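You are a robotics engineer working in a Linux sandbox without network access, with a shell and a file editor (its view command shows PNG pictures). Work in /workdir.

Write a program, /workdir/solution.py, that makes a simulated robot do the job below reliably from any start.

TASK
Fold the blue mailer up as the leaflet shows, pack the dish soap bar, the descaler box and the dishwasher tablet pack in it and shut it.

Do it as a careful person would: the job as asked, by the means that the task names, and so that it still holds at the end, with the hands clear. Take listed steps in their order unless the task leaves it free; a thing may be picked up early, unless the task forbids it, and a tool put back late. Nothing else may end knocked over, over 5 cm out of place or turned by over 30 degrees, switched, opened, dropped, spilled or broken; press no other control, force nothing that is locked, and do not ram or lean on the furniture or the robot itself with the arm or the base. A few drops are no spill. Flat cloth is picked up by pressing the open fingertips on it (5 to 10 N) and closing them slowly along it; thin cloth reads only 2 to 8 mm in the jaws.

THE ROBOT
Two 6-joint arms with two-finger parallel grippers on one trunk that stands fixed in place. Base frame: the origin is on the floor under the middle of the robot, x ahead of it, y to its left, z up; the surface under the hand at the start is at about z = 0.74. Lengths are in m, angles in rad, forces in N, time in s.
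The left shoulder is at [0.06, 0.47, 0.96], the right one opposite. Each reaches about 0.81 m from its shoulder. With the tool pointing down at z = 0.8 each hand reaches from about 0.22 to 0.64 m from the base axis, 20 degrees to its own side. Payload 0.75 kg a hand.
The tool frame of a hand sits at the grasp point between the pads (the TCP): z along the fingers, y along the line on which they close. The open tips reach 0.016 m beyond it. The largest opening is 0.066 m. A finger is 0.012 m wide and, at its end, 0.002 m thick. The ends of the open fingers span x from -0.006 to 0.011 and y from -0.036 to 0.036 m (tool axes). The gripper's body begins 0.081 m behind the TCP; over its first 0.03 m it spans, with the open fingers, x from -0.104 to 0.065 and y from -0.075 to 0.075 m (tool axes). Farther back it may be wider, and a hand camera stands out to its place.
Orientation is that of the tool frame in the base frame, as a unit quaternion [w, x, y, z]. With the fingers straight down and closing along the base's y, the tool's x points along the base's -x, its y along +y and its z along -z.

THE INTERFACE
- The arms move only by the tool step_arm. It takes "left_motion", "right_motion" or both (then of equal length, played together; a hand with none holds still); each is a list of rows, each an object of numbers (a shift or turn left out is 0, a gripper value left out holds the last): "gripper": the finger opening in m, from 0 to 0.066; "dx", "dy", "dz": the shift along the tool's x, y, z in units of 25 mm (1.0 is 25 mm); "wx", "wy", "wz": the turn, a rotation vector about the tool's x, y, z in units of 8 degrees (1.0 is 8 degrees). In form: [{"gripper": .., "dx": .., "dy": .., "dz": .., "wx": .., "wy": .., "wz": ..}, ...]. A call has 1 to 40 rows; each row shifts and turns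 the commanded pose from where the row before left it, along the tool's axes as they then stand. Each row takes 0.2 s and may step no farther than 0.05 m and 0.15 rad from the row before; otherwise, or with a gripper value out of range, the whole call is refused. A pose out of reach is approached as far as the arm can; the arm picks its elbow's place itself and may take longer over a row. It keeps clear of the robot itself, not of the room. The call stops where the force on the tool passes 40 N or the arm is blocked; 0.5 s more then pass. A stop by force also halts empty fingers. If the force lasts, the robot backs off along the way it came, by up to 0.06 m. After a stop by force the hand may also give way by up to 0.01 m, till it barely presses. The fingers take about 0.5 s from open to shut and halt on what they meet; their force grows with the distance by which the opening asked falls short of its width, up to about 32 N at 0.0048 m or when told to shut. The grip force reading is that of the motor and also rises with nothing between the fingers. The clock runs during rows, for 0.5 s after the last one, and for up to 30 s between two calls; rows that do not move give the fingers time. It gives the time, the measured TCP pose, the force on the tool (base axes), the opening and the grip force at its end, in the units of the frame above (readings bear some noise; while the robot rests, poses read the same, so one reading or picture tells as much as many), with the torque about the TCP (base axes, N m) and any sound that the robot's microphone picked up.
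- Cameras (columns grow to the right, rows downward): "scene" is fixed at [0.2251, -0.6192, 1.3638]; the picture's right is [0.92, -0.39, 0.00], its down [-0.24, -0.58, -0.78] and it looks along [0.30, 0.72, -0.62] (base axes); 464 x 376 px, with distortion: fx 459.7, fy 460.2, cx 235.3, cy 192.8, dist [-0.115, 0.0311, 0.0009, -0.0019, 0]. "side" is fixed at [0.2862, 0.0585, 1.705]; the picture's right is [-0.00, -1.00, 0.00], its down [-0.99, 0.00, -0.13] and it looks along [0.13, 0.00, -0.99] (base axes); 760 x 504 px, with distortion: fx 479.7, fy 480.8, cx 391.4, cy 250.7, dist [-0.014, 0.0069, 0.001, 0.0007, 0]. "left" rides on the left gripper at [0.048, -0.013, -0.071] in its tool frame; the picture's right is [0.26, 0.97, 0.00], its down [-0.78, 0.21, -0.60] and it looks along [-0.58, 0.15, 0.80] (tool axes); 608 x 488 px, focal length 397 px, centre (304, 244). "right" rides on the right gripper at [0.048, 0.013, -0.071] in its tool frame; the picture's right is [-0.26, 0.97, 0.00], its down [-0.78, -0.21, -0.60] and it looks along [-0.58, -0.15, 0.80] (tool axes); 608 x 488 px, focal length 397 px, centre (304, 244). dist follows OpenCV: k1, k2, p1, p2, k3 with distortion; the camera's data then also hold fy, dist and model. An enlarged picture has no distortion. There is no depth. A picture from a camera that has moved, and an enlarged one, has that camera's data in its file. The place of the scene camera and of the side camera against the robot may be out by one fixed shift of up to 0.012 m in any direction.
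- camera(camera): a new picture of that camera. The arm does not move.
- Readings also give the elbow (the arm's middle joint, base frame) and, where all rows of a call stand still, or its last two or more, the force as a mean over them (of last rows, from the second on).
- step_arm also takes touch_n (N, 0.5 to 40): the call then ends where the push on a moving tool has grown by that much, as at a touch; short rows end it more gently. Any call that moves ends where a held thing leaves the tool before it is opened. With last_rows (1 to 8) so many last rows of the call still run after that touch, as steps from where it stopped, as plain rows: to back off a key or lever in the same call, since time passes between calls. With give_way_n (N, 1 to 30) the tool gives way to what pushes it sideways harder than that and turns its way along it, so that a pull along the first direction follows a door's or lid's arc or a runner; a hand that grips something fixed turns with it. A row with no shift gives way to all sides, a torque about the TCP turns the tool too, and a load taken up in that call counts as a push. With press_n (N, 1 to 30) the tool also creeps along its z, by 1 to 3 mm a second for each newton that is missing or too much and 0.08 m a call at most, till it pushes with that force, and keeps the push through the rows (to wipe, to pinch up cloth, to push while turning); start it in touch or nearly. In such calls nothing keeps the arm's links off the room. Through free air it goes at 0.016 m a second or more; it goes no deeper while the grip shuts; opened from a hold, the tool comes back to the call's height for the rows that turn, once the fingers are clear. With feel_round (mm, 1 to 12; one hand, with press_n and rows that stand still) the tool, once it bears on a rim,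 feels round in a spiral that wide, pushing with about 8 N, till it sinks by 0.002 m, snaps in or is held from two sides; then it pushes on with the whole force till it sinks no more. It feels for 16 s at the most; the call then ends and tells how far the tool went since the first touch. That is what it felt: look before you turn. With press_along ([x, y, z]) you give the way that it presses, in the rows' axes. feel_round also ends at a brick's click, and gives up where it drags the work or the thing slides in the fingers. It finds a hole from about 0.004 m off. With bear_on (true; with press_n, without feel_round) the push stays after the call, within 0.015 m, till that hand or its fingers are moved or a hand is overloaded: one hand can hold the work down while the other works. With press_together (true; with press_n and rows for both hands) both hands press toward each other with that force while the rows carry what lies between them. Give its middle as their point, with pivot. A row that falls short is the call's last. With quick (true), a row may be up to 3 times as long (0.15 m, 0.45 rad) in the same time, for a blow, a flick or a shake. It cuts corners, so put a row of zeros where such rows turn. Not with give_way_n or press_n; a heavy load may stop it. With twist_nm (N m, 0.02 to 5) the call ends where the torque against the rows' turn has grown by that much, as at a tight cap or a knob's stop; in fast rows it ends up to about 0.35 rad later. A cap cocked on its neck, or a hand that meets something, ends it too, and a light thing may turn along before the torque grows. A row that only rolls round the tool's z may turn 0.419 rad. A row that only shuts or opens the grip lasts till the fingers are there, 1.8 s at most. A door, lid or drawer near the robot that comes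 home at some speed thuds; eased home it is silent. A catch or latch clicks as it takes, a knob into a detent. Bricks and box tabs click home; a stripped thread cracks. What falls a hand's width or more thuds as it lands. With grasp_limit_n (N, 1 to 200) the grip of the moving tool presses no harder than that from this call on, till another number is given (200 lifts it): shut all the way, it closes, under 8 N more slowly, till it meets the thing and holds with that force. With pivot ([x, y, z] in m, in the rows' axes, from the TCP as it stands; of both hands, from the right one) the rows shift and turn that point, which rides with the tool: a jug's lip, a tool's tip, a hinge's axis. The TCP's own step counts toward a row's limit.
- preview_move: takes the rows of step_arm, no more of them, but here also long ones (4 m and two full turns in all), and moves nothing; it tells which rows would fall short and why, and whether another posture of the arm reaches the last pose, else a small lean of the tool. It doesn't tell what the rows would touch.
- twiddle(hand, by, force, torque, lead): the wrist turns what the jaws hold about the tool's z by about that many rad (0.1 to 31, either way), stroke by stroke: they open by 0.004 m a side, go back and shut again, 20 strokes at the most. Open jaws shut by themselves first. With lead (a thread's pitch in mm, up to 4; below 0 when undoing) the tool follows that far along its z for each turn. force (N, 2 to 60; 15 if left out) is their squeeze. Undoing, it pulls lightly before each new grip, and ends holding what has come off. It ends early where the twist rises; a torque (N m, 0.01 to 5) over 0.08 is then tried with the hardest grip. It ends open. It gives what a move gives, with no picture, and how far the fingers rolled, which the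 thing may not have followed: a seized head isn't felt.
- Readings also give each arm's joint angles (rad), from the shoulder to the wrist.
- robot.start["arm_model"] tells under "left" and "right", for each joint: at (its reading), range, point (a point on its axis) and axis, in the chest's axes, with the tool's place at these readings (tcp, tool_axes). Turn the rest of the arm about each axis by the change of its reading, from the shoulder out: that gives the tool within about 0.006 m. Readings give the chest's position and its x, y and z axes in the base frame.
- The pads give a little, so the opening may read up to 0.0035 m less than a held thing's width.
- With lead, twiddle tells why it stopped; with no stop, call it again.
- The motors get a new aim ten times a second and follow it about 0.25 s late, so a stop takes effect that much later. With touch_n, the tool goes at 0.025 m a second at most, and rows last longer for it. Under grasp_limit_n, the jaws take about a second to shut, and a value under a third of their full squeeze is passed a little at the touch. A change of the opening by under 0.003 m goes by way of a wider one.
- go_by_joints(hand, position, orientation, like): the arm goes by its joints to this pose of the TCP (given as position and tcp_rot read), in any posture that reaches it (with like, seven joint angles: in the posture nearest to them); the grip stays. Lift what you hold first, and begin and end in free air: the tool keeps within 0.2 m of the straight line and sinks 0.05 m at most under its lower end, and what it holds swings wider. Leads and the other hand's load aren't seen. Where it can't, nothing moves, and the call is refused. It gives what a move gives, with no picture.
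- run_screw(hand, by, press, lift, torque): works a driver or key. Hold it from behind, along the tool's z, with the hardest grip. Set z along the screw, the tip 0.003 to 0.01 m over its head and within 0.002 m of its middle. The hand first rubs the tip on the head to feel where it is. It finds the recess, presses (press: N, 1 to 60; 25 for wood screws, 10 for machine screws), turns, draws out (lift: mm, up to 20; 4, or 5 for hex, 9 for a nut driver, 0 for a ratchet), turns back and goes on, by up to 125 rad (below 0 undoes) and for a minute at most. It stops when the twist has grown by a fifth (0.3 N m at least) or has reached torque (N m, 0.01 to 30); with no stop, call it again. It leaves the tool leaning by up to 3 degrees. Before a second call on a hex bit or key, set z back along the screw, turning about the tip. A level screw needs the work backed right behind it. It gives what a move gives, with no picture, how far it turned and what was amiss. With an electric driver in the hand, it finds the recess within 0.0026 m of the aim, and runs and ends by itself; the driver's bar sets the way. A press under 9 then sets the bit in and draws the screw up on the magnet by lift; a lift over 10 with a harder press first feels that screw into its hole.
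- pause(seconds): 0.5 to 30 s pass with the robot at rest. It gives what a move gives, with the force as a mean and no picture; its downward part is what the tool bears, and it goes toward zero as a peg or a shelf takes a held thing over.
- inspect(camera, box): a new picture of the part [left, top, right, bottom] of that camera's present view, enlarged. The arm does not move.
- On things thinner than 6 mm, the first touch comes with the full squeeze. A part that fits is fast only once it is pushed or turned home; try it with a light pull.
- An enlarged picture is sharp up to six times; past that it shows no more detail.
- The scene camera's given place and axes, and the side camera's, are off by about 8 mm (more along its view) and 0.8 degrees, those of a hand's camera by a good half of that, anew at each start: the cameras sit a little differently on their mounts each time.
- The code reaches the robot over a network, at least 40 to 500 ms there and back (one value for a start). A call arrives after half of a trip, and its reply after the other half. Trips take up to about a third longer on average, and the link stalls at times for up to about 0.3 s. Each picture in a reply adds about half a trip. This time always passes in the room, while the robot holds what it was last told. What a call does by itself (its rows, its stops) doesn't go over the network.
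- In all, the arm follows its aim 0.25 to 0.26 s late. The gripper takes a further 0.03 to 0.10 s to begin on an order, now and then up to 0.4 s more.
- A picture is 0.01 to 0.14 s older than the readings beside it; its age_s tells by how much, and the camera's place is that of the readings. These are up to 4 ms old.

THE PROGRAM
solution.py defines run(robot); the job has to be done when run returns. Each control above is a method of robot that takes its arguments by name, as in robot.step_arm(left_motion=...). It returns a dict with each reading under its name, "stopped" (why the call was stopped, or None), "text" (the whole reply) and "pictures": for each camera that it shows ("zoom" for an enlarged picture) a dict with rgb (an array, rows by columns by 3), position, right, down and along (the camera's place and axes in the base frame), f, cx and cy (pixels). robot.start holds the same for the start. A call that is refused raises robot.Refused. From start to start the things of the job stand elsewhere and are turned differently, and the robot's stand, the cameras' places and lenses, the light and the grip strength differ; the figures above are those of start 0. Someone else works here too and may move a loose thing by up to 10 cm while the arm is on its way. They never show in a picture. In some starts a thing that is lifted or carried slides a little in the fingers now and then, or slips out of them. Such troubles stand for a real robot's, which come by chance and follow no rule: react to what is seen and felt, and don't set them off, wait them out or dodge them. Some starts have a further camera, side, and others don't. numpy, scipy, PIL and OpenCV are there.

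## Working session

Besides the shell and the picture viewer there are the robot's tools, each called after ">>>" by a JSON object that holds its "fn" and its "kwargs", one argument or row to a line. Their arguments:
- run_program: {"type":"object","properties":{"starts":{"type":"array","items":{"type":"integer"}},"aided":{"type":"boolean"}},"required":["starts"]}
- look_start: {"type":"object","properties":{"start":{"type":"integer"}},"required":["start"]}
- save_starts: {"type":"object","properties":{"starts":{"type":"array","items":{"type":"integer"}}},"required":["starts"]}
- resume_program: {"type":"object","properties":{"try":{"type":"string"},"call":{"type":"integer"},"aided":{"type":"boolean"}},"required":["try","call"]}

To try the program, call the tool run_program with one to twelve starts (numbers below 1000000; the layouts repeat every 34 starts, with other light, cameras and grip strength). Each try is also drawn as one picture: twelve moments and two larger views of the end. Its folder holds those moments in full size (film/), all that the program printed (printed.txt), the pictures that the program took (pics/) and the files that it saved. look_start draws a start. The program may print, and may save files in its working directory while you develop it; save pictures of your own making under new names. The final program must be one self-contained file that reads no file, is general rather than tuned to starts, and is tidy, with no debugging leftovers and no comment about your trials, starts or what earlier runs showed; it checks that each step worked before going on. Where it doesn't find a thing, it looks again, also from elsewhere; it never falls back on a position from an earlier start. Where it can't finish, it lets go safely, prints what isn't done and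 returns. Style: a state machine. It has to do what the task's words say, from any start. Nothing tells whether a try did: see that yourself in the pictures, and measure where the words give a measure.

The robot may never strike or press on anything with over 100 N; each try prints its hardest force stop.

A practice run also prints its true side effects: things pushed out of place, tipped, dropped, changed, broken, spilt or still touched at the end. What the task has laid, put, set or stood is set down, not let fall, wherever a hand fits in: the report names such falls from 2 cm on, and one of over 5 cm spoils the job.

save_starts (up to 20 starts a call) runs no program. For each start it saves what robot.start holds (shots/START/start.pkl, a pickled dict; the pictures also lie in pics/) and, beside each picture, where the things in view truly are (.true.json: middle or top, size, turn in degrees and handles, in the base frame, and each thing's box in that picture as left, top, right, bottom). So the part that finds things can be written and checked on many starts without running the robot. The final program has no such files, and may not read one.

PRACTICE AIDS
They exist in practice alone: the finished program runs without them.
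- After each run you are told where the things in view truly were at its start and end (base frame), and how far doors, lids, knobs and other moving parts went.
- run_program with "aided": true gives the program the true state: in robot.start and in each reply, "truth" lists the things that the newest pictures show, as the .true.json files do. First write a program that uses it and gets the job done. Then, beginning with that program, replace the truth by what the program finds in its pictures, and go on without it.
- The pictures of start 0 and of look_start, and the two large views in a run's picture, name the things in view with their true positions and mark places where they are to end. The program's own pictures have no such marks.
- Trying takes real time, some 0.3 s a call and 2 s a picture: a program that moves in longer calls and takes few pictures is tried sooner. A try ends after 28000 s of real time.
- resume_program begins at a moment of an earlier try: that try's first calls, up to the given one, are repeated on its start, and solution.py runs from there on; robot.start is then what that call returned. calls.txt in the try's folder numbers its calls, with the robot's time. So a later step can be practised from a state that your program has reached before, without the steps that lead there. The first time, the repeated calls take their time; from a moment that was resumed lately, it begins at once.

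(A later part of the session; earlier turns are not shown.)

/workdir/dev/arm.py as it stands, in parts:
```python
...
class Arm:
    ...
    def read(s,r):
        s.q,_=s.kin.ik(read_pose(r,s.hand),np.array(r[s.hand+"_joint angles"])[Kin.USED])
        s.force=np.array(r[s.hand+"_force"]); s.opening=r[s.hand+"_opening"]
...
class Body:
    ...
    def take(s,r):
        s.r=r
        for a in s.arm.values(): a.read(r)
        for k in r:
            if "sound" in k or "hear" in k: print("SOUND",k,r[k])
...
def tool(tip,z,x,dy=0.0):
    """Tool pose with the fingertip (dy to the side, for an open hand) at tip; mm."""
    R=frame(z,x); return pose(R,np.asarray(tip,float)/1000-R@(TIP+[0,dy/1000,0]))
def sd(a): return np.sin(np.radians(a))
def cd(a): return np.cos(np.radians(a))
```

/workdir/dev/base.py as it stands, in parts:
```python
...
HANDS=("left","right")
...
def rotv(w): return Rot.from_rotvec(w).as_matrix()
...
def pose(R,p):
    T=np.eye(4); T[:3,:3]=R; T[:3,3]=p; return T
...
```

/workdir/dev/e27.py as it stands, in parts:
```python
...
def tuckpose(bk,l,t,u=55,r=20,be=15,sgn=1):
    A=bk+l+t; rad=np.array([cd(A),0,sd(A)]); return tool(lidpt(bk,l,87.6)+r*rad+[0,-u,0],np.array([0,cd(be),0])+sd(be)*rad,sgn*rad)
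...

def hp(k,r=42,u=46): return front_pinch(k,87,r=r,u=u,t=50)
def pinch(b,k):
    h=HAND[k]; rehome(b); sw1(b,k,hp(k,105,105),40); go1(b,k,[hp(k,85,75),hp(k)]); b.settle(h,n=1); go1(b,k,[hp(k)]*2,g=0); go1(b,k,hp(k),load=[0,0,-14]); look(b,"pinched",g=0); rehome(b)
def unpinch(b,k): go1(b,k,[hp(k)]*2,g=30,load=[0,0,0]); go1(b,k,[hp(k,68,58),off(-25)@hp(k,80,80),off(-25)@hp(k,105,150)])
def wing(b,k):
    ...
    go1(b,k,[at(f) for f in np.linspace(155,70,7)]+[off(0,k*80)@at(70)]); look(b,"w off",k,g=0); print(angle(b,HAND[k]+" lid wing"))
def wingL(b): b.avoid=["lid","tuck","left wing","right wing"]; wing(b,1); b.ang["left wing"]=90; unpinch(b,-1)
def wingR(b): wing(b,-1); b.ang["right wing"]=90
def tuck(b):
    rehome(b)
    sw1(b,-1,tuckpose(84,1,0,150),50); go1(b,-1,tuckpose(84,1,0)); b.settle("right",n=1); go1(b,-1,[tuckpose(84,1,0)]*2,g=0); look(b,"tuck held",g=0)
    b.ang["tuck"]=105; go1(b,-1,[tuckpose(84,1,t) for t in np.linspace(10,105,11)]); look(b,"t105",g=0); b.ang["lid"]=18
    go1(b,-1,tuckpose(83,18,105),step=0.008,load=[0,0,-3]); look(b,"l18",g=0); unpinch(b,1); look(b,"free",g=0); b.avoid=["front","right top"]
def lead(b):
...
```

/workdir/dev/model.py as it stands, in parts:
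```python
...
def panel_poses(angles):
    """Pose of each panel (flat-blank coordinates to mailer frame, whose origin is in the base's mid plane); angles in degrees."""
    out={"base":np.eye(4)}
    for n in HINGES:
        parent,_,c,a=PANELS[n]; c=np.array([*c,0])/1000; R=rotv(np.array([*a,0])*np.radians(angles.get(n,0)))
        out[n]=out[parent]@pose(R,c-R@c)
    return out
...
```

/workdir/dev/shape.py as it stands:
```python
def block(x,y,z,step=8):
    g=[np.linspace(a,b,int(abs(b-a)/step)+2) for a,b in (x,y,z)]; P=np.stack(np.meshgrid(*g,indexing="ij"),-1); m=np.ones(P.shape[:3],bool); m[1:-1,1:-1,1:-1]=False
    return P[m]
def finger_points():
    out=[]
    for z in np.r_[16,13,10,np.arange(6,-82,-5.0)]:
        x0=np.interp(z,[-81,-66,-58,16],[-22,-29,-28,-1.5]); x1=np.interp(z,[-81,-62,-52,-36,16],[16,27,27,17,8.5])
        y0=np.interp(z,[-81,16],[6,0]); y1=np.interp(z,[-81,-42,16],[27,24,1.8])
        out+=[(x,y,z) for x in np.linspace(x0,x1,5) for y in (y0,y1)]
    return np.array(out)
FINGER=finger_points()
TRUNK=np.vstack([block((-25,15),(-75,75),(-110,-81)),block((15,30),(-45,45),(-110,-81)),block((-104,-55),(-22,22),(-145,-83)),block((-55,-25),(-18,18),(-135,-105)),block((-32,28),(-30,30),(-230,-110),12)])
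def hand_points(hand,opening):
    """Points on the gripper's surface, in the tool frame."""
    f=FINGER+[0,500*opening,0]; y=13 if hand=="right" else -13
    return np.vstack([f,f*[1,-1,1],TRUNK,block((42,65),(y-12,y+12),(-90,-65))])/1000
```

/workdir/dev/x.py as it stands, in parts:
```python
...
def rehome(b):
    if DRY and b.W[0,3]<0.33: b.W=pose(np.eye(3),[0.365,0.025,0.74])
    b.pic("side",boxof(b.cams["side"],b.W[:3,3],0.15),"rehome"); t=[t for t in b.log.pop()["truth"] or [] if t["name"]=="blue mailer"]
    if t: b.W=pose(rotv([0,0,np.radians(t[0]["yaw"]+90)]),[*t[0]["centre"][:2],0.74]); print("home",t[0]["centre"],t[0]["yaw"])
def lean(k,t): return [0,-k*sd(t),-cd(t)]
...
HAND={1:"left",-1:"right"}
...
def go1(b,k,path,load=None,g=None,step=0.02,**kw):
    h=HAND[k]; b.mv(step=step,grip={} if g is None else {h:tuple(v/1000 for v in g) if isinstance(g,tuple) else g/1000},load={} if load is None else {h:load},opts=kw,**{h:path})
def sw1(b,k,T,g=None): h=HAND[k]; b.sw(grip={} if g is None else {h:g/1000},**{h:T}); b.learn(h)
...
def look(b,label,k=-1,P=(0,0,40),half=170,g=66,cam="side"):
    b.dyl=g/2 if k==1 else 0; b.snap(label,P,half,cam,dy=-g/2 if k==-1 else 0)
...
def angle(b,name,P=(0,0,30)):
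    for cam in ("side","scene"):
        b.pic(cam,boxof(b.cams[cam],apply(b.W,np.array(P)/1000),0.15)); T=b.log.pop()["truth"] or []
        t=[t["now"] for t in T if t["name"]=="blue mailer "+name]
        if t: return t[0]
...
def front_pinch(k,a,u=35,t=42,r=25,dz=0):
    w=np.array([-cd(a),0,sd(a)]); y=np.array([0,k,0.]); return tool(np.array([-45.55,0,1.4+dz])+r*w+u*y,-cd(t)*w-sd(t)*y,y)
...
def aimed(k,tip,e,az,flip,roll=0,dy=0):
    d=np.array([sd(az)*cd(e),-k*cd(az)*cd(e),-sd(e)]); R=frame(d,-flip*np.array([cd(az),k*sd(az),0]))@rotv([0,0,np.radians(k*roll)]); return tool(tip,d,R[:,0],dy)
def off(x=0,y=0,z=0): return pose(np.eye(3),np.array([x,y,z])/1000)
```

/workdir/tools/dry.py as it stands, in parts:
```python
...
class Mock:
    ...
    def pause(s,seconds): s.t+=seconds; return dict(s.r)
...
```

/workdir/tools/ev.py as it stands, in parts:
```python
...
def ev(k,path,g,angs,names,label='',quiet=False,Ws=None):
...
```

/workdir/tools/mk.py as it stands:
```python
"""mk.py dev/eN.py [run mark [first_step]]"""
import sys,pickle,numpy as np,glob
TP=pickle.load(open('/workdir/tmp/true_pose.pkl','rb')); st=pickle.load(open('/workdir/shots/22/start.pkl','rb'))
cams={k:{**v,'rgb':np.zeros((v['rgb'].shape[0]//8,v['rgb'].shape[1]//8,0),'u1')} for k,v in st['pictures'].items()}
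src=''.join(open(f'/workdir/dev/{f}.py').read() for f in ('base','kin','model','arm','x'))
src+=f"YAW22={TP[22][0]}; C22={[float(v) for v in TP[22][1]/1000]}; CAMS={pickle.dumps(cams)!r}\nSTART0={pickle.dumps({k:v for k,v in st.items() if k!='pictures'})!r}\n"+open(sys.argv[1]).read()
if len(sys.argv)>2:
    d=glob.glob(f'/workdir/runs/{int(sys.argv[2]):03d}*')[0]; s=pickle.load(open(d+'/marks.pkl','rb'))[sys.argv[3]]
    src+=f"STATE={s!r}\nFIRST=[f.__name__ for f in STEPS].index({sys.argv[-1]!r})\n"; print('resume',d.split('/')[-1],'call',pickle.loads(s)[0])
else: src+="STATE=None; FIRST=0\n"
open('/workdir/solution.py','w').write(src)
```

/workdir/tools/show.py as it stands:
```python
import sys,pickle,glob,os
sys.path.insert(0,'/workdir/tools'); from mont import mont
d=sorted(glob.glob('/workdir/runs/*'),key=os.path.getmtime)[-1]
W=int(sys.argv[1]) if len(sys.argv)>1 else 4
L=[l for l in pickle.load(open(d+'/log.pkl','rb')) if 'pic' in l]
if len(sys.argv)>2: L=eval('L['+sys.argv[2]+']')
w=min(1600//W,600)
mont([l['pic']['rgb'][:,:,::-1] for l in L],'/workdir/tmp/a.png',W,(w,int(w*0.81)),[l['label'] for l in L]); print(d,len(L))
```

>>> {"fn": "resume_program", "kwargs": {
  "try": "055_start22",
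  "call": 317,
  "aided": true
}}

```text
start 22: the program ran to its end; ended at 430 s after 6 calls; force stops 1, the hardest at 44 N; side effects: parcel front is still touched; parcel right roll is still touched; picture: runs/056_start22/film.png
truly, at the start (base frame, m): blue mailer middle [0.305, 0.025, 0.741], turned -91.0 degrees; dish soap bar middle [0.287, 0.337, 0.749], turned -31.0 degrees; blue mailer inside top [0.309, 0.025, 0.743], turned -91.0 degrees; descaler box middle [0.521, 0.192, 0.748], turned -110.0 degrees; dishwasher tablet pack middle [0.476, -0.189, 0.748], turned -54.0 degrees; vent tube middle [0.442, 0.425, 0.8], turned -90.0 degrees; vent tube middle [0.372, 0.425, 0.8], turned -90.0 degrees; vent tube middle [0.512, 0.425, 0.8], turned -90.0 degrees; blue mailer right wall top middle [0.303, -0.125, 0.741], turned to -0.0 degrees (shut 90.0, open 0.0); blue mailer right outer wall middle [0.304, -0.09, 0.741], turned to -0.0 degrees (shut 90.0, open 0.0); blue mailer right back ear middle [0.379, -0.075, 0.741], turned to 0.0 degrees (shut 90.0, open 0.0); blue mailer right inner wall middle [0.303, -0.159, 0.741], turned to -0.0 degrees (shut 90.0, open 0.0); blue mailer right front ear middle [0.229, -0.074, 0.741], turned to -0.0 degrees (shut 90.0, open 0.0); blue mailer right lid wing middle [0.456, -0.071, 0.741], turned to 0.0 degrees (shut 90.0, open 0.0); blue mailer back wall middle [0.382, 0.024, 0.741], turned to -0.0 degrees (shut 90.0, open 0.0); blue mailer front wall middle [0.228, 0.026, 0.741], turned to 0.0 degrees (shut 90.0, open 0.0)
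truly, at the end (base frame, m): blue mailer middle [0.379, 0.036, 0.743], turned -88.0 degrees; dish soap bar middle [0.381, 0.035, 0.771], turned -177.0 degrees; blue mailer inside top [0.383, 0.036, 0.745], turned -88.0 degrees; descaler box middle [0.381, 0.069, 0.753], turned -176.0 degrees; dishwasher tablet pack middle [0.381, 0.012, 0.753], turned -178.0 degrees; blue mailer right wall top middle [0.38, -0.044, 0.806], turned to 95.1 degrees (shut 90.0, open 0.0); blue mailer right front ear middle [0.356, -0.045, 0.772], turned to 89.4 degrees (shut 90.0, open 0.0); blue mailer right inner wall middle [0.381, -0.041, 0.775], turned to 85.1 degrees (shut 90.0, open 0.0); blue mailer right outer wall middle [0.382, -0.047, 0.775], turned to 89.5 degrees (shut 90.0, open 0.0); blue mailer front wall middle [0.333, 0.034, 0.773], turned to 91.2 degrees (shut 90.0, open 0.0); blue mailer right back ear middle [0.41, -0.043, 0.776], turned to 89.3 degrees (shut 90.0, open 0.0); blue mailer right lid wing middle [0.435, -0.056, 0.85], turned to 1.0 degrees (shut 90.0, open 0.0); blue mailer left lid wing middle [0.427, 0.133, 0.851], turned to -0.0 degrees (shut 90.0, open 0.0); blue mailer back wall middle [0.427, 0.038, 0.776], turned to 84.6 degrees (shut 90.0, open 0.0); blue mailer lid middle [0.431, 0.038, 0.851], turned to 0.1 degrees (shut 90.0, open 0.0); blue mailer left wall top middle [0.374, 0.116, 0.807], turned to 81.8 degrees (shut 90.0, open 0.0)
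truly, parts that move: blue mailer right wall top turns from 90 (shut) to 0 (open) degrees: -0 at the start, -0 to 95.2 on the way, 95.1 at the end; blue mailer right outer wall turns from 90 (shut) to 0 (open) degrees: -0 at the start, -0 to 90.5 on the way, 89.5 at the end; blue mailer right back ear turns from 90 (shut) to 0 (open) degrees: 0 at the start, 0 to 90.4 on the way, 89.3 at the end; blue mailer right inner wall turns from 90 (shut) to 0 (open) degrees: -0 at the start, -0 to 95.7 on the way, 85.1 at the end; blue mailer right front ear turns from 90 (shut) to 0 (open) degrees: -0 at the start, -0 to 90.3 on the way, 89.4 at the end; blue mailer right lid wing turns from 90 (shut) to 0 (open) degrees: 0 at the start, 0 to 1 on the way, 1 at the end; blue mailer back wall turns from 90 (shut) to 0 (open) degrees: -0 at the start, -0 to 84.6 on the way, 84.6 at the end; blue mailer front wall turns from 90 (shut) to 0 (open) degrees: 0 at the start, 0 to 91.2 on the way, 91.2 at the end
home [0.373, 0.017, 0.741] -85.0
STOP stopped in row 3 (right hand): the force on the tool passed its limit at 44 N (the readings are from after the stop); the commanded pose is now the measured one
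ERR stopped
marks {'wingL': 317}
```

```bash
cd /workdir; python3 - <<'EOF'
s=open('dev/e27.py').read()
s=s.replace("def hp(k,r=42,u=46): return front_pinch(k,87,r=r,u=u,t=50)","def hp(k,r=45,u=33): return front_pinch(k,87,r=r,u=u,t=42)")
s=s.replace("hp(k,105,105),40); go1(b,k,[hp(k,85,75),hp(k)])","hp(k,105,87),40); go1(b,k,[hp(k,80,64),hp(k)])")
s=s.replace("g=30,load=[0,0,0]); go1(b,k,[hp(k,68,58),off(-25)@hp(k,80,80),off(-25)@hp(k,105,150)])","g=18,load=[0,0,0]); go1(b,k,[hp(k,70,45),off(-22)@hp(k,80,60),off(-22)@hp(k,115,150)])")
s=s.replace('b.avoid=["lid","tuck","left wing","right wing"]; wing','b.avoid=["lid","tuck","left wing","right wing","left top","right top"]; wing').replace('b.ang["lid"]=18','b.ang["lid"]=13').replace("tuckpose(83,18,105)","tuckpose(83,13,105)")
open('dev/e27.py','w').write(s)
EOF
python3 tools/mk.py dev/e27.py 55 wingL && python3 tools/dry.py 2>&1 | cut -c1-170 | uniq -f 8
```

```text
resume 055_start22 call 317
  call 7 ['wingL:522', 'wing:519'] gap 9000 plate 79 low 43 {'l:left wing': 8}
  call 8 ['wingL:522', 'wing:519'] gap 9000 plate 65 low 43 {'l:left wing': 0}
  call 9 ['wingL:522', 'wing:520'] gap 9000 plate 63 low 43 {'l:left wing': 0, 'l:lid': 0, 'l:tuck': 9}
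  call 10 ['wingL:522', 'wing:521'] gap 9000 plate 63 low 43 {'l:lid': 8, 'l:left wing': 4}
  call 11 ['wingL:522', 'unpinch:516'] gap 9000 plate 67 low 42 {'r:right top': 9}
  call 15 ['wingR:523', 'wing:518'] gap 9000 plate 59 low 42 {'l:left wing': 8, 'l:left top': 9}
  call 16 ['wingR:523', 'wing:518'] gap 9000 plate 61 low 43 {'l:left wing': 8, 'l:left top': 8}
  call 20 ['wingR:523', 'wing:519'] gap 9000 plate 61 low 43 {'r:right wing': 8}
  call 21 ['wingR:523', 'wing:519'] gap 9000 plate 61 low 43 {'r:right wing': 0}
  call 22 ['wingR:523', 'wing:520'] gap 9000 plate 61 low 43 {'r:right wing': 0, 'r:lid': 0, 'r:tuck': 9}
  call 23 ['wingR:523', 'wing:521'] gap 9000 plate 61 low 43 {'r:lid': 8, 'r:right wing': 4}
  call 26 ['tuck:526', 'go1:348'] gap 9000 plate 61 low 24 {'r:lid': 4, 'r:tuck': 0, 'r:right wing': 8}
  call 27 ['tuck:527', 'go1:348'] gap 9000 plate 61 low 24 {'r:lid': 0, 'r:tuck': 0, 'r:right wing': 0}
  call 28 ['tuck:528', 'go1:348'] gap 9000 plate 61 low 43 {'r:lid': 0, 'r:tuck': 0, 'r:right wing': 0}
  call 29 ['tuck:528', 'unpinch:516'] gap 9000 plate 61 low 42 {'l:left wing': 8, 'l:left top': 8}
  call 34 ['lead:530', 'go1:348'] gap 9000 plate 70 low 41 {'r:right top': 8}
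```

>>> {"fn": "resume_program", "kwargs": {
  "try": "055_start22",
  "call": 317,
  "aided": true
}}

```text
start 22: the program ran to its end; ended at 515 s after 70 calls; force stops 0; side effects: parcel flap is still touched; picture: runs/057_start22/film.png
truly, at the start (base frame, m): blue mailer middle [0.305, 0.025, 0.741], turned -91.0 degrees; dish soap bar middle [0.287, 0.337, 0.749], turned -31.0 degrees; blue mailer inside top [0.309, 0.025, 0.743], turned -91.0 degrees; descaler box middle [0.521, 0.192, 0.748], turned -110.0 degrees; dishwasher tablet pack middle [0.476, -0.189, 0.748], turned -54.0 degrees; vent tube middle [0.442, 0.425, 0.8], turned -90.0 degrees; vent tube middle [0.372, 0.425, 0.8], turned -90.0 degrees; vent tube middle [0.512, 0.425, 0.8], turned -90.0 degrees; blue mailer right wall top middle [0.303, -0.125, 0.741], turned to -0.0 degrees (shut 90.0, open 0.0); blue mailer right outer wall middle [0.304, -0.09, 0.741], turned to -0.0 degrees (shut 90.0, open 0.0); blue mailer right back ear middle [0.379, -0.075, 0.741], turned to 0.0 degrees (shut 90.0, open 0.0); blue mailer right inner wall middle [0.303, -0.159, 0.741], turned to -0.0 degrees (shut 90.0, open 0.0); blue mailer right front ear middle [0.229, -0.074, 0.741], turned to -0.0 degrees (shut 90.0, open 0.0); blue mailer right lid wing middle [0.456, -0.071, 0.741], turned to 0.0 degrees (shut 90.0, open 0.0); blue mailer back wall middle [0.382, 0.024, 0.741], turned to -0.0 degrees (shut 90.0, open 0.0); blue mailer front wall middle [0.228, 0.026, 0.741], turned to 0.0 degrees (shut 90.0, open 0.0)
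truly, at the end (base frame, m): blue mailer middle [0.359, 0.024, 0.741], turned -74.0 degrees; dish soap bar middle [0.363, 0.025, 0.769], turned -164.0 degrees; blue mailer inside top [0.362, 0.025, 0.743], turned -74.0 degrees; descaler box middle [0.355, 0.057, 0.751], turned -163.0 degrees; dishwasher tablet pack middle [0.367, 0.002, 0.751], turned -166.0 degrees; blue mailer right wall top middle [0.381, -0.053, 0.805], turned to 88.6 degrees (shut 90.0, open 0.0); blue mailer right lid wing middle [0.385, -0.063, 0.817], turned to -31.6 degrees (shut 90.0, open 0.0); blue mailer right front ear middle [0.355, -0.061, 0.772], turned to 89.3 degrees (shut 90.0, open 0.0); blue mailer right inner wall middle [0.38, -0.049, 0.774], turned to 90.7 degrees (shut 90.0, open 0.0); blue mailer right outer wall middle [0.382, -0.056, 0.773], turned to 89.5 degrees (shut 90.0, open 0.0); blue mailer tuck flap middle [0.29, 0.004, 0.806], turned to 1.5 degrees (shut 90.0, open 0.0); blue mailer front wall middle [0.313, 0.011, 0.773], turned to 86.7 degrees (shut 90.0, open 0.0); blue mailer lid middle [0.359, 0.024, 0.805], turned to 87.9 degrees (shut 90.0, open 0.0); blue mailer left lid wing middle [0.334, 0.113, 0.816], turned to -28.1 degrees (shut 90.0, open 0.0); blue mailer left wall top middle [0.336, 0.101, 0.804], turned to 91.9 degrees (shut 90.0, open 0.0); blue mailer back wall middle [0.402, 0.037, 0.773], turned to 91.2 degrees (shut 90.0, open 0.0)
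truly, parts that move: blue mailer right wall top turns from 90 (shut) to 0 (open) degrees: -0 at the start, -0 to 88.6 on the way, 88.6 at the end; blue mailer right outer wall turns from 90 (shut) to 0 (open) degrees: -0 at the start, -0 to 89.6 on the way, 89.5 at the end; blue mailer right back ear turns from 90 (shut) to 0 (open) degrees: 0 at the start, 0 to 89.4 on the way, 89.4 at the end; blue mailer right inner wall turns from 90 (shut) to 0 (open) degrees: -0 at the start, -0 to 95.8 on the way, 90.7 at the end; blue mailer right front ear turns from 90 (shut) to 0 (open) degrees: -0 at the start, -0 to 89.4 on the way, 89.3 at the end; blue mailer right lid wing turns from 90 (shut) to 0 (open) degrees: 0 at the start, -31.6 to 43.7 on the way, -31.6 at the end; blue mailer back wall turns from 90 (shut) to 0 (open) degrees: -0 at the start, -0 to 91.2 on the way, 91.2 at the end; blue mailer front wall turns from 90 (shut) to 0 (open) degrees: 0 at the start, 0 to 91.2 on the way, 86.7 at the end
9 Linner=97 Louter=90 Ltop=82 M[3 3 4] y13 t3 Rinner=94 Router=90 Rtop=85 Rwing=31 front=89 lid=6
30.9
w off L -50 32 47 / -1 -1 7 R 15 -170 115 / 3 2 -2 | Lback ear=89 Linner=97 Louter=90 Ltop=82 Lwing=4 M[-4 -2  5] y8 t4 Rinner=94 Rtop=85 Rwing=20 back=91 front=91 lid=2
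19.8
home [0.359, 0.019, 0.745] -82.0
tuck held L -45 32 47 / -2 1 9 R 61 -54 173 / -3 -4 3 | Lback ear=89 Linner=97 Louter=90 Ltop=82 Lwing=4 M[3 3 1] y11 t0 Rtop=85 Rwing=19 back=90 front=87
t105 L -46 32 47 / -2 1 10 R 42 -55 152 / 4 1 -1 | Lback ear=89 Linner=97 Louter=90 Ltop=82 Lwing=4 M[3 3 2] y11 t0 Rtop=85 Rwing=-16 back=91 front=87 lid=8 tuck flap=2
l18 L -46 32 47 / -3 0 8 R 31 -57 149 / 7 3 4 | Lback ear=89 Linner=97 Louter=90 Ltop=82 Lwing=-7 M[3 3 1] y11 t0 Rtop=85 Rwing=-17 back=91 front=87 lid=16 tuck flap=2
free L -74 148 119 / 1 -2 -2 R 27 -57 148 / 4 -0 5 | Lfront ear=89 Ltop=82 Lwing=2 M[5 3 1] y10 t0 Rfront ear=89 Rinner=94 Router=90 Rtop=85 Rwing=-19 back=91 lid=18 tuck flap=2
(83, 30, 105) L -75 149 118 / 1 -2 -2 R -5 -57 125 / 2 0 5 | Lfront ear=89 Ltop=85 Lwing=-3 M[0 5 1] y16 t0 Rinner=94 Router=90 Rtop=85 Rwing=-9 back=91 front=87 lid=46 tuck flap=2
(83, 30, 105) L -75 149 118 / 1 -2 -2 R -5 -57 125 / 2 0 5 | Louter=90 Ltop=85 Lwing=-3 M[0 5 1] y16 t0 Rinner=94 Router=90 Rtop=85 Rwing=-9 back=91 front=87 lid=46 tuck flap=2
(83, 45, 105) L -75 149 118 / 2 -2 -1 R -18 -58 108 / 3 1 2 | Lfront ear=89 Ltop=88 Lwing=-12 M[1 5 1] y16 t0 Rinner=92 Router=90 Rtop=88 Rwing=-14 back=91 front=87 lid=62 tuck flap=2
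(83, 45, 105) L -75 149 118 / 2 -2 -1 R -18 -58 108 / 3 1 2 | Louter=90 Ltop=88 Lwing=-12 M[1 5 1] y16 t0 Rinner=92 Router=90 Rtop=88 Rwing=-14 back=91 front=87 lid=62 tuck flap=2
(83, 65, 102) L -75 149 118 / 1 -3 -2 R -33 -58 83 / 3 2 0 | Lfront ear=89 Ltop=90 Lwing=-24 M[1 5 2] y16 t0 Rinner=91 Router=90 Rtop=89 Rwing=-26 back=91 front=87 lid=80 tuck flap=2
(83, 65, 102) L -75 149 118 / 1 -3 -2 R -33 -58 83 / 3 2 0 | Louter=90 Ltop=90 Lwing=-24 M[1 5 1] y16 t0 Rinner=91 Router=90 Rtop=89 Rwing=-26 back=91 front=87 lid=80 tuck flap=2
(83, 75, 96) L -75 150 118 / 2 -2 -0 R -38 -57 71 / 1 -0 7 | Lfront ear=89 Ltop=92 Lwing=-28 M[1 5 1] y16 t0 Rinner=91 Router=90 Rtop=89 Rwing=-32 back=91 front=87 lid=88 tuck flap=2
(83, 75, 96) L -75 150 118 / 2 -2 -0 R -38 -57 71 / 1 -0 7 | Louter=90 Ltop=92 Lwing=-28 M[1 5 1] y16 t0 Rinner=91 Router=90 Rtop=89 Rwing=-32 back=91 front=87 lid=88 tuck flap=2
marks {'wingL': 317, 'wingR': 340, 'tuck': 362, 'lead': 375, 'end': 387}
```

```bash
cd /workdir; head -16 runs/057_start22/printed.txt | sed 's/[LR]\(front\|back\) ear=[0-9]* //g; s/[LR]\(inner\|outer\|top\)=[0-9]* //g'; python3 tools/show.py 4 0:12
```

```text
home [0.373, 0.017, 0.741] -85.0
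pinched L -8 192 144 / 2 -2 -1 R -48 -34 45 / -1 1 12 | M[0 1 2] y6 t1 back=85 front=87
home [0.373, 0.018, 0.742] -84.0
w0 L 74 110 111 / -3 1 2 R -49 -35 45 / -1 0 11 | M[-1  0  2] y7 t1 back=85 front=86
w90 L 27 84 118 / 4 3 -2 R -50 -35 45 / -2 -2 12 | Lwing=25 M[-1  0  5] y7 t4 back=91 front=90 lid=9
w168 L 61 37 115 / -2 5 2 R -49 -36 45 / -1 -2 13 | Lwing=28 M[-1 -1  5] y7 t5 back=91 front=90 lid=8
28.2
w off L 15 168 115 / 3 -1 -3 R -52 -34 44 / 0 0 11 | Lwing=14 M[-6  5  6] y11 t6 back=91 front=91 lid=2
14.5
home [0.365, 0.021, 0.741] -78.0
pinched L -49 34 47 / 0 -2 8 R -83 -146 117 / 2 1 -0 | Lwing=14 M[-2  1  4] y11 t3 back=91 front=90
home [0.363, 0.022, 0.744] -79.0
w0 L -47 32 47 / 0 -1 8 R 77 -112 112 / 4 2 -2 | Lwing=14 M[0 0 3] y11 t2 back=91 front=90
w90 L -48 32 46 / -3 2 10 R 25 -87 118 / 6 -0 -2 | M[0 0 4] y11 t3 Rwing=44 back=91 front=90 lid=6
w168 L -46 32 47 / -2 2 10 R 65 -48 115 / 1 -5 1 | M[3 3 4] y13 t3 Rwing=31 front=89 lid=6
30.9
/workdir/runs/057_start22 12
```

View /workdir/tmp/a.png

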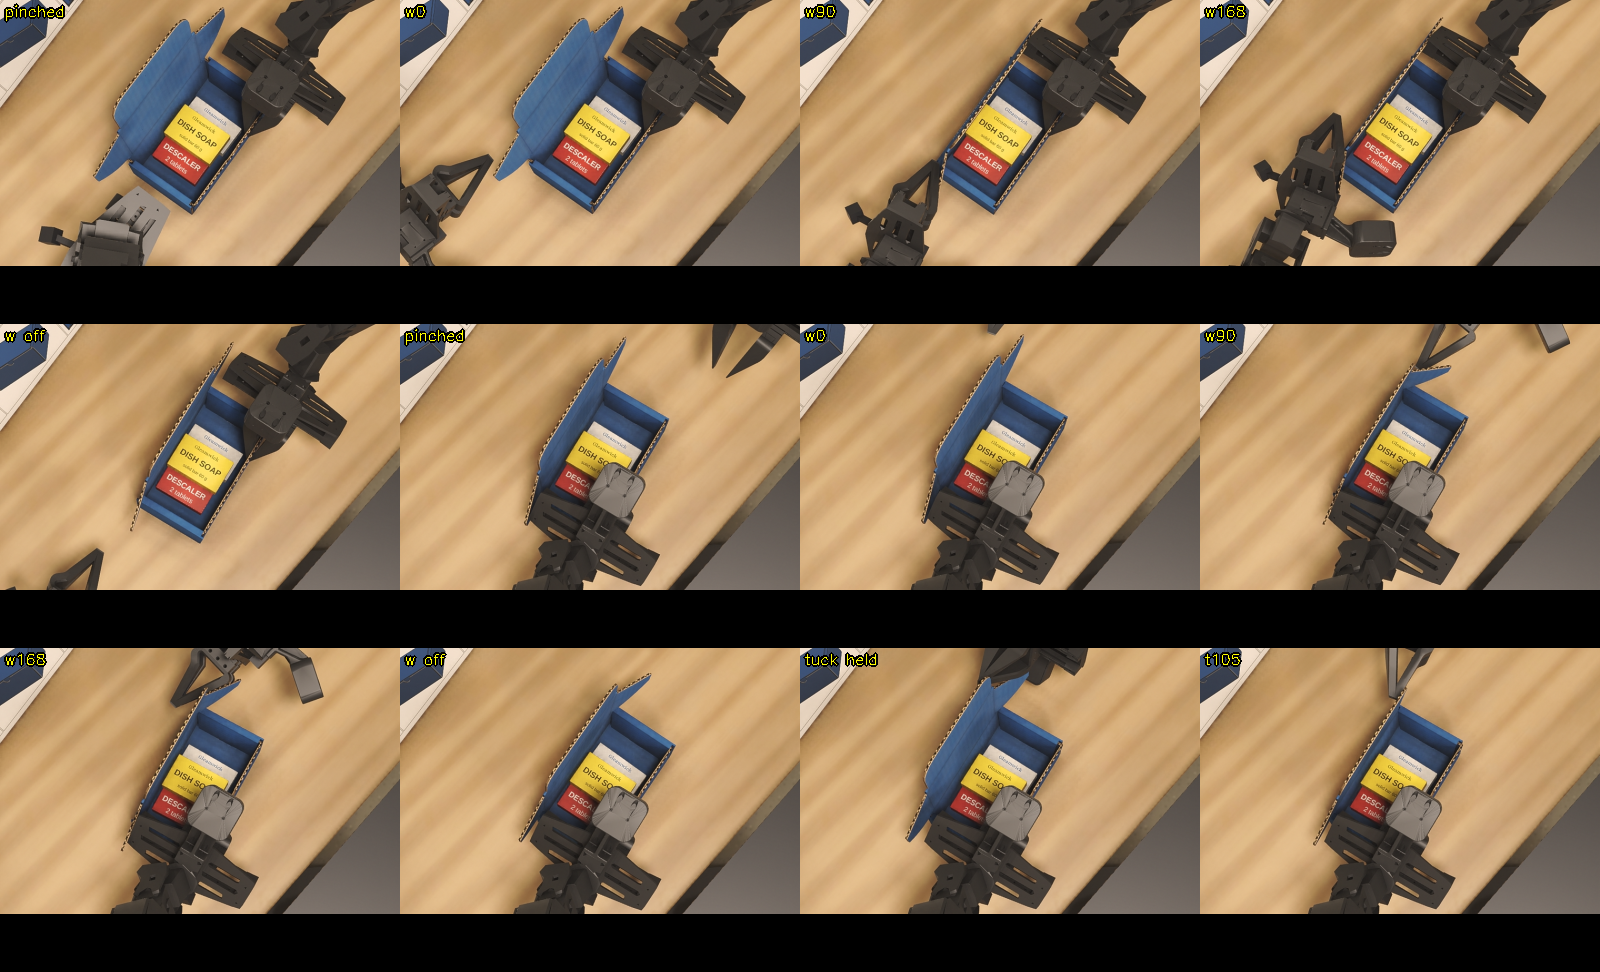

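```bash
cd /workdir
python3 - <<'EOF'
import pickle,numpy as np,cv2
L=pickle.load(open('runs/057_start22/log.pkl','rb'))
for l in L:
    if 'pic' in l: print(l['label'],{k:round(v*1000,1) for k,v in l['g'].items()})
P=[l for l in L if 'pic' in l]
cv2.imwrite('tmp/a.png',np.vstack([np.hstack([P[i]['pic']['rgb'][:,:,::-1] for i in r]) for r in ((10,11),(12,13))]))
EOF
ls start0/pics; ls tmp | head -50
```

```text
pinched {'left': 66.2, 'right': 2.3}
w0 {'left': 0.1, 'right': 2.3}
w90 {'left': 0.1, 'right': 2.4}
w168 {'left': 0.1, 'right': 2.5}
w off {'left': 0.1, 'right': 2.4}
pinched {'left': 2.2, 'right': 18.8}
w0 {'left': 2.2, 'right': 0.1}
w90 {'left': 2.2, 'right': 0.1}
w168 {'left': 2.3, 'right': 0.1}
w off {'left': 2.3, 'right': 0.1}
tuck held {'left': 2.4, 'right': 0.0}
t105 {'left': 2.4, 'right': 0.0}
l18 {'left': 2.4, 'right': 0.0}
free {'left': 18.3, 'right': 0.0}
(83, 30, 105) {'left': 18.3, 'right': 0.0}
(83, 30, 105) {'left': 18.3, 'right': 0.0}
(83, 45, 105) {'left': 18.3, 'right': 0.0}
(83, 45, 105) {'left': 18.3, 'right': 0.0}
(83, 65, 102) {'left': 18.3, 'right': 0.0}
(83, 65, 102) {'left': 18.3, 'right': 0.0}
(83, 75, 96) {'left': 18.3, 'right': 0.0}
(83, 75, 96) {'left': 18.3, 'right': 0.0}
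000_left.json
000_left.png
000_right.json
000_right.png
000_scene.json
000_scene.png
000_side.json
000_side.png
a.png
an8.py
b.png
id.pkl
log.pkl
marks.pkl
ov0.png
ov1.png
ov2.png
rect.pkl
t.py
true_pose.pkl
```

View /workdir/tmp/a.png

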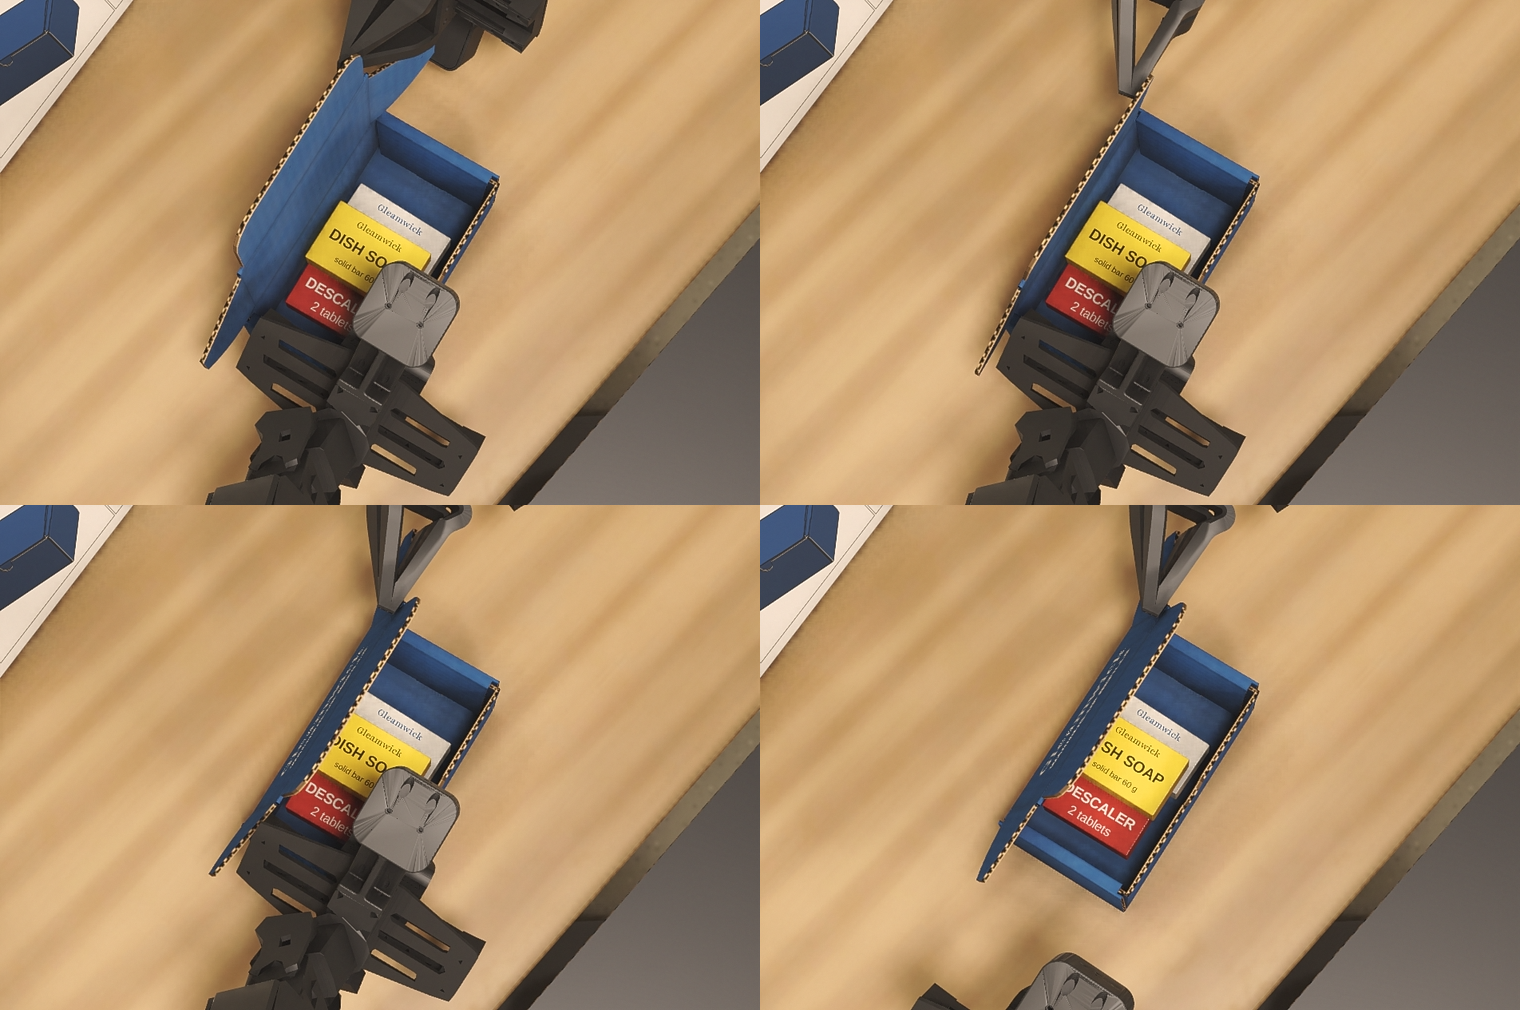

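```bash
cd /workdir; cat > dev/e28.py <<'EOF'
def on(name,**a): return off(z=1.4)@panel_poses({k.replace("_"," "):v for k,v in a.items()})[name]
def corner(k,t=0,out=0,back=89,lid=0,lam=42,sg=SG if "SG" in globals() else 1):
    d=np.array([-cd(lam),-k*sd(lam),0]); return on("tuck",back=back,lid=lid,tuck=t)@tool(np.array([196+20,k*30,0])-out*d,d,sg*np.array([sd(lam),-k*cd(lam),0]))
def wingpose(k,f,rho=38):
    g=np.clip(f/15,0,1); p=np.array([46.6-rho*sd(f)+(6-9*g)*cd(f),k*(72.3+rho*cd(f)+(3-4*g)*sd(f)),114])
    return aimed(k,p,15,np.interp(f,[0,120],[-10,16]),-1,10)
def holdlid(b,k):
    h=HAND[k]; rehome(b); sw1(b,k,corner(k,out=100,back=87),66); go1(b,k,corner(k,back=87)); go1(b,k,[corner(k,back=87)]*2,g=0); go1(b,k,corner(k),load=[0,0,-7]); look(b,"lid held",g=0); print(b.arm[h].opening); rehome(b)
def letlid(b,k,t=0): go1(b,k,[corner(k,t)]*2,g=50,load=[0,0,0]); go1(b,k,corner(k,t,out=100))
def wing(b,k):
    at=lambda f:wingpose(k,f)
    sw1(b,k,off(20,k*60)@at(-20),0); go1(b,k,at(-20)); go1(b,k,[at(f) for f in np.linspace(-5,45,4)]); look(b,"w45",k,g=0); go1(b,k,[at(f) for f in np.linspace(60,105,4)]); look(b,"w105",k,g=0)
    go1(b,k,[at(f) for f in np.linspace(117,170,5)]); b.take(b.robot.pause(seconds=3)); look(b,"w170",k,g=0); print(angle(b,HAND[k]+" lid wing"))
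    go1(b,k,[at(f) for f in np.linspace(155,70,7)]+[off(0,k*80)@at(70)]); look(b,"w off",k,g=0); print(angle(b,HAND[k]+" lid wing"))
def wingL(b): b.avoid=["lid","left wing","right wing","left top","right top"]; b.ang.update(back=89,lid=0); holdlid(b,-1); wing(b,1); b.ang["left wing"]=90; letlid(b,-1); go1(b,-1,off(0,-100,0)@corner(-1,out=100))
def wingR(b): holdlid(b,1); wing(b,-1); b.ang["right wing"]=90
def tuck(b):
    go1(b,-1,off(-20,-120,30)@wingpose(-1,70))
    go1(b,1,[corner(1,t) for t in np.linspace(8,48,6)]); look(b,"t48",g=0); go1(b,1,[corner(1,t) for t in np.linspace(56,96,6)]); b.take(b.robot.pause(seconds=3)); look(b,"t96",g=0)
    go1(b,1,[corner(1,t) for t in np.linspace(88,55,5)]); letlid(b,1,55); look(b,"t off",g=0); go1(b,1,off(0,80,0)@corner(1,55,out=100)); b.ang["tuck"]=55
def squeeze(b):
    k=-1; rehome(b)
    def at(t,g=66,up=0,r=44): 
        p=np.array([46.6-r*sd(t)+2*cd(t),-10,151.9+r*cd(t)+2*sd(t)+up]); return tool(p+[g/2,0,0],lean(k,10),[0,k,0])
    sw1(b,k,at(35,up=40),66); go1(b,k,[at(t) for t in np.linspace(35,90,6)]); look(b,"s90",g=0); go1(b,k,[at(t) for t in np.linspace(100,130,4)]); look(b,"s130",g=0)
    go1(b,k,[at(t,g) for t,g in zip(np.linspace(137,168,6),np.linspace(54,14,6))],g=(66,14)); go1(b,k,[at(172,8)]*2,g=0); b.take(b.robot.pause(seconds=3)); look(b,"s180",g=0); print(b.arm["right"].opening,angle(b,"tuck flap"))
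    go1(b,k,[at(t,g) for t,g in zip(np.linspace(168,130,6),np.linspace(14,66,6))],g=(6,66)); go1(b,k,[at(t) for t in (115,100,85,70)]+[at(70,up=40)]); look(b,"s off",g=0); look(b,"s off",g=0,cam="scene")
STEPS=[wingL,wingR,tuck,squeeze]
EOF
for s in 1 -1; do sed -i "s/sg=.*):$/sg=$s):/" dev/e28.py; python3 tools/mk.py dev/e28.py 55 wingL && python3 tools/dry.py 2>&1 | cut -c1-170 | uniq -f 8; done
```

```text
resume 055_start22 call 317
  call 8 ['wingL:499', 'wing:496'] gap 9000 plate 154 low 63 {'l:left wing': 6}
  call 9 ['wingL:499', 'wing:496'] gap 9000 plate 86 low 63 {'l:left wing': 0}
  call 11 ['wingL:499', 'wing:497'] gap 9000 plate 53 low 63 {'l:left wing': 0, 'l:lid': 0}
  call 12 ['wingL:499', 'wing:498'] gap 9000 plate 54 low 63 {'l:lid': 8, 'l:left wing': 2}
  call 21 ['wingR:500', 'wing:496'] gap 9000 plate 162 low 63 {'r:right wing': 6}
  call 22 ['wingR:500', 'wing:496'] gap 9000 plate 125 low 63 {'r:right wing': 0}
  call 24 ['wingR:500', 'wing:497'] gap 9000 plate 82 low 63 {'r:right wing': 0, 'r:lid': 0}
  call 25 ['wingR:500', 'wing:498'] gap 9000 plate 83 low 63 {'r:lid': 8, 'r:right wing': 2}
ERR left out of reach [0.4 0.1 0.9] [ 51.  17. 115. 179.   6. -49.]
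dry ok 26 calls 66 s
resume 055_start22 call 317
  call 7 ['wingL:499', 'wing:496'] gap 9000 plate 154 low 63 {'l:left wing': 6}
  call 8 ['wingL:499', 'wing:496'] gap 9000 plate 86 low 63 {'l:left wing': 0}
  call 10 ['wingL:499', 'wing:497'] gap 9000 plate 53 low 63 {'l:left wing': 0, 'l:lid': 0}
  call 11 ['wingL:499', 'wing:498'] gap 9000 plate 54 low 63 {'l:lid': 8, 'l:left wing': 2}
  call 21 ['wingR:500', 'wing:496'] gap 9000 plate 164 low 63 {'r:right wing': 6}
  call 22 ['wingR:500', 'wing:496'] gap 9000 plate 125 low 63 {'r:right wing': 0}
  call 24 ['wingR:500', 'wing:497'] gap 9000 plate 82 low 63 {'r:right wing': 0, 'r:lid': 0}
  call 25 ['wingR:500', 'wing:498'] gap 9000 plate 83 low 63 {'r:lid': 8, 'r:right wing': 2}
ERR left out of reach [0.4 0.1 0.9] [  52.   17.  114.  187.    5. -236.]
dry ok 26 calls 71 s
```

```bash
cd /workdir; sed -i 's/lam=42/lam=10/; s/196+20,k\*30,0/196+17,-k*25,0/' dev/e28.py; for s in -1 1; do sed -i "s/sg=.*):$/sg=$s):/" dev/e28.py; python3 tools/mk.py dev/e28.py 55 wingL && python3 tools/dry.py 2>&1 | cut -c1-170 | uniq -f 8; done
```

```text
resume 055_start22 call 317
ERR right cannot reach [0.4 0.  1. ] [ 51.  52.  18.   8. 104. -38.]
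dry ok 0 calls 0 s
resume 055_start22 call 317
ERR right cannot reach [0.4 0.  1. ] [ 50.  50.  23.   8. 102. 141.]
dry ok 0 calls 0 s
```

```bash
cd /workdir; cat > tmp/t.py <<'EOF'
exec(open('/workdir/tools/ev.py').read())
def on(name,**a): return off(z=1.4)@panel_poses({k.replace("_"," "):v for k,v in a.items()})[name]
def corner(k,t,lam,u,r,sg,back=89,lid=0):
    d=np.array([-cd(lam),-k*sd(lam),0]); return on("tuck",back=back,lid=lid,tuck=t)@tool(np.array([196+r,k*u,0]),d,sg*np.array([sd(lam),-k*cd(lam),0]))
box={'back':89,'front':86,'lid':0,**{h+' '+n:a for h in HANDS for n,a in (('outer',90),('top',83),('inner',97),('back ear',90),('front ear',90),('wing',90))}}
Ws=[pose(rotv([0,0,np.radians(a)]),[x,y,0.74]) for x,y,a in ((0.375,0.0,0),(0.37,-0.03,5),(0.385,0.025,-5))]
TT=np.linspace(0,96,13)
for k in (1,-1):
  for lam,u,r in ((15,30,17),(22,30,17),(60,35,22),(68,42,26),(80,42,32)):
    for sg in (1,-1):
        ev(k,[corner(k,t,lam,u,r,sg) for t in TT],3,lambda i:{**box,'tuck':TT[i]},['lid','left wing','right wing','left top','right top'],f'{lam} {sg}',Ws=Ws)
EOF
python3 tmp/t.py
```

```text
15 1 l bad 0 margin -75 q3-6 [(55, 113), (-133, 12), (26, 78), (125, 250)] low 65 plate 9 {'lid': 14, 'left wing': 7, 'left top': 6}
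15 -1 l bad 0 margin 20 q3-6 [(52, 112), (-132, 12), (27, 78), (-53, 69)] low 64 plate 9 {'lid': 14, 'left wing': 15, 'left top': 15}
22 1 l bad 0 margin -80 q3-6 [(65, 117), (-144, 20), (16, 75), (119, 254)] low 65 plate 10 {'lid': 13, 'left wing': 1, 'left top': 4}
22 -1 l bad 0 margin 23 q3-6 [(62, 116), (-142, 19), (17, 75), (-59, 73)] low 65 plate 9 {'lid': 13, 'left wing': 9, 'left top': 5}
60 1 l bad 0 margin -3 q3-6 [(92, 121), (74, 177), (26, 73), (-93, 69)] low 69 plate 56 {'lid': 16, 'left wing': 0}
60 -1 l bad 0 margin -99 q3-6 [(92, 121), (74, 179), (25, 73), (-274, -108)] low 68 plate 39 {'lid': 16, 'left wing': 0, 'left top': 21}
68 1 l bad 0 margin 11 q3-6 [(95, 120), (84, 164), (38, 73), (-88, 58)] low 70 plate 77 {'lid': 20, 'left wing': 0}
68 -1 l bad 0 margin -94 q3-6 [(95, 121), (84, 165), (37, 74), (-269, -120)] low 68 plate 46 {'lid': 20, 'left wing': 0}
80 1 l bad 0 margin 30 q3-6 [(97, 115), (97, 144), (54, 75), (-80, 47)] low 71 plate 116 {'lid': 19, 'left wing': 0}
80 -1 l bad 0 margin -86 q3-6 [(97, 116), (97, 146), (53, 75), (-261, -131)] low 70 plate 61 {'lid': 24, 'left wing': 0}
15 1 r bad 0 margin -76 q3-6 [(52, 116), (-132, 13), (26, 78), (125, 251)] low 65 plate 9 {'lid': 14, 'right wing': 7, 'right top': 6}
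15 -1 r bad 0 margin 20 q3-6 [(49, 115), (-131, 12), (27, 78), (-53, 70)] low 64 plate 9 {'lid': 14, 'right wing': 15, 'right top': 15}
22 1 r bad 0 margin -80 q3-6 [(62, 120), (-142, 20), (16, 77), (119, 255)] low 65 plate 10 {'lid': 13, 'right wing': 1, 'right top': 4}
22 -1 r bad 0 margin 23 q3-6 [(60, 119), (-141, 19), (18, 77), (-59, 74)] low 65 plate 9 {'lid': 13, 'right wing': 9, 'right top': 5}
60 1 r bad 0 margin -0 q3-6 [(95, 124), (76, 175), (27, 74), (-92, 70)] low 69 plate 69 {'lid': 16, 'right wing': 0}
60 -1 r bad 0 margin -98 q3-6 [(94, 125), (75, 176), (26, 75), (-272, -107)] low 68 plate 52 {'lid': 16, 'right wing': 0, 'right top': 21}
68 1 r bad 0 margin 14 q3-6 [(99, 122), (86, 161), (39, 75), (-87, 56)] low 70 plate 92 {'lid': 20, 'right wing': 0}
68 -1 r bad 0 margin -93 q3-6 [(99, 123), (85, 162), (38, 75), (-267, -122)] low 68 plate 59 {'lid': 20, 'right wing': 0}
80 1 r bad 0 margin 30 q3-6 [(101, 115), (98, 142), (55, 76), (-78, 45)] low 71 plate 131 {'lid': 19, 'right wing': 0}
80 -1 r bad 0 margin -85 q3-6 [(101, 117), (98, 143), (54, 76), (-259, -133)] low 70 plate 76 {'lid': 24, 'right wing': 0}
```

```bash
cd /workdir; sed -i 's/lam=10/lam=76/; s/196+17,-k\*25,0/196+28,k*36,0/; s/sg=.*):$/sg=1):/' dev/e28.py; python3 - <<'EOF'
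s=open('/workdir/dev/e28.py').read()
s=s.replace("np.linspace(56,96,6)","np.linspace(56,76,3)").replace("np.linspace(88,55,5)","np.linspace(68,44,4)").replace("letlid(b,1,55)","letlid(b,1,44)").replace("corner(1,55,","corner(1,44,").replace("at(35,up=40)","at(25,up=40)").replace("np.linspace(35,90,6)","np.linspace(25,90,7)").replace("g=50,load","g=24 if t else 50,load")
open('/workdir/dev/e28.py','w').write(s)
EOF
python3 tools/mk.py dev/e28.py 55 wingL && python3 tools/dry.py 2>&1 | cut -c1-170 | uniq -f 8
```

```text
resume 055_start22 call 317
  call 8 ['wingL:499', 'wing:496'] gap 9000 plate 154 low 63 {'l:left wing': 6}
  call 9 ['wingL:499', 'wing:496'] gap 9000 plate 86 low 63 {'l:left wing': 0}
  call 11 ['wingL:499', 'wing:497'] gap 9000 plate 53 low 63 {'l:left wing': 0, 'l:lid': 0}
  call 12 ['wingL:499', 'wing:498'] gap 9000 plate 54 low 63 {'l:lid': 8, 'l:left wing': 2}
  call 21 ['wingR:500', 'wing:496'] gap 9000 plate 158 low 63 {'r:right wing': 6}
  call 22 ['wingR:500', 'wing:496'] gap 9000 plate 125 low 63 {'r:right wing': 0}
  call 24 ['wingR:500', 'wing:497'] gap 9000 plate 82 low 63 {'r:right wing': 0, 'r:lid': 0}
  call 25 ['wingR:500', 'wing:498'] gap 9000 plate 83 low 63 {'r:lid': 8, 'r:right wing': 2}
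  call 28 ['tuck:503', 'go1:348'] gap 9000 plate 97 low 86 {'l:left wing': 6}
  call 29 ['tuck:504', 'go1:348'] gap 9000 plate 97 low 89 {'l:left wing': 7}
ERR right cannot reach [0.4 0.  1. ] [ 50.  54.  18.   7. 100. -40.]
dry ok 32 calls 79 s
```

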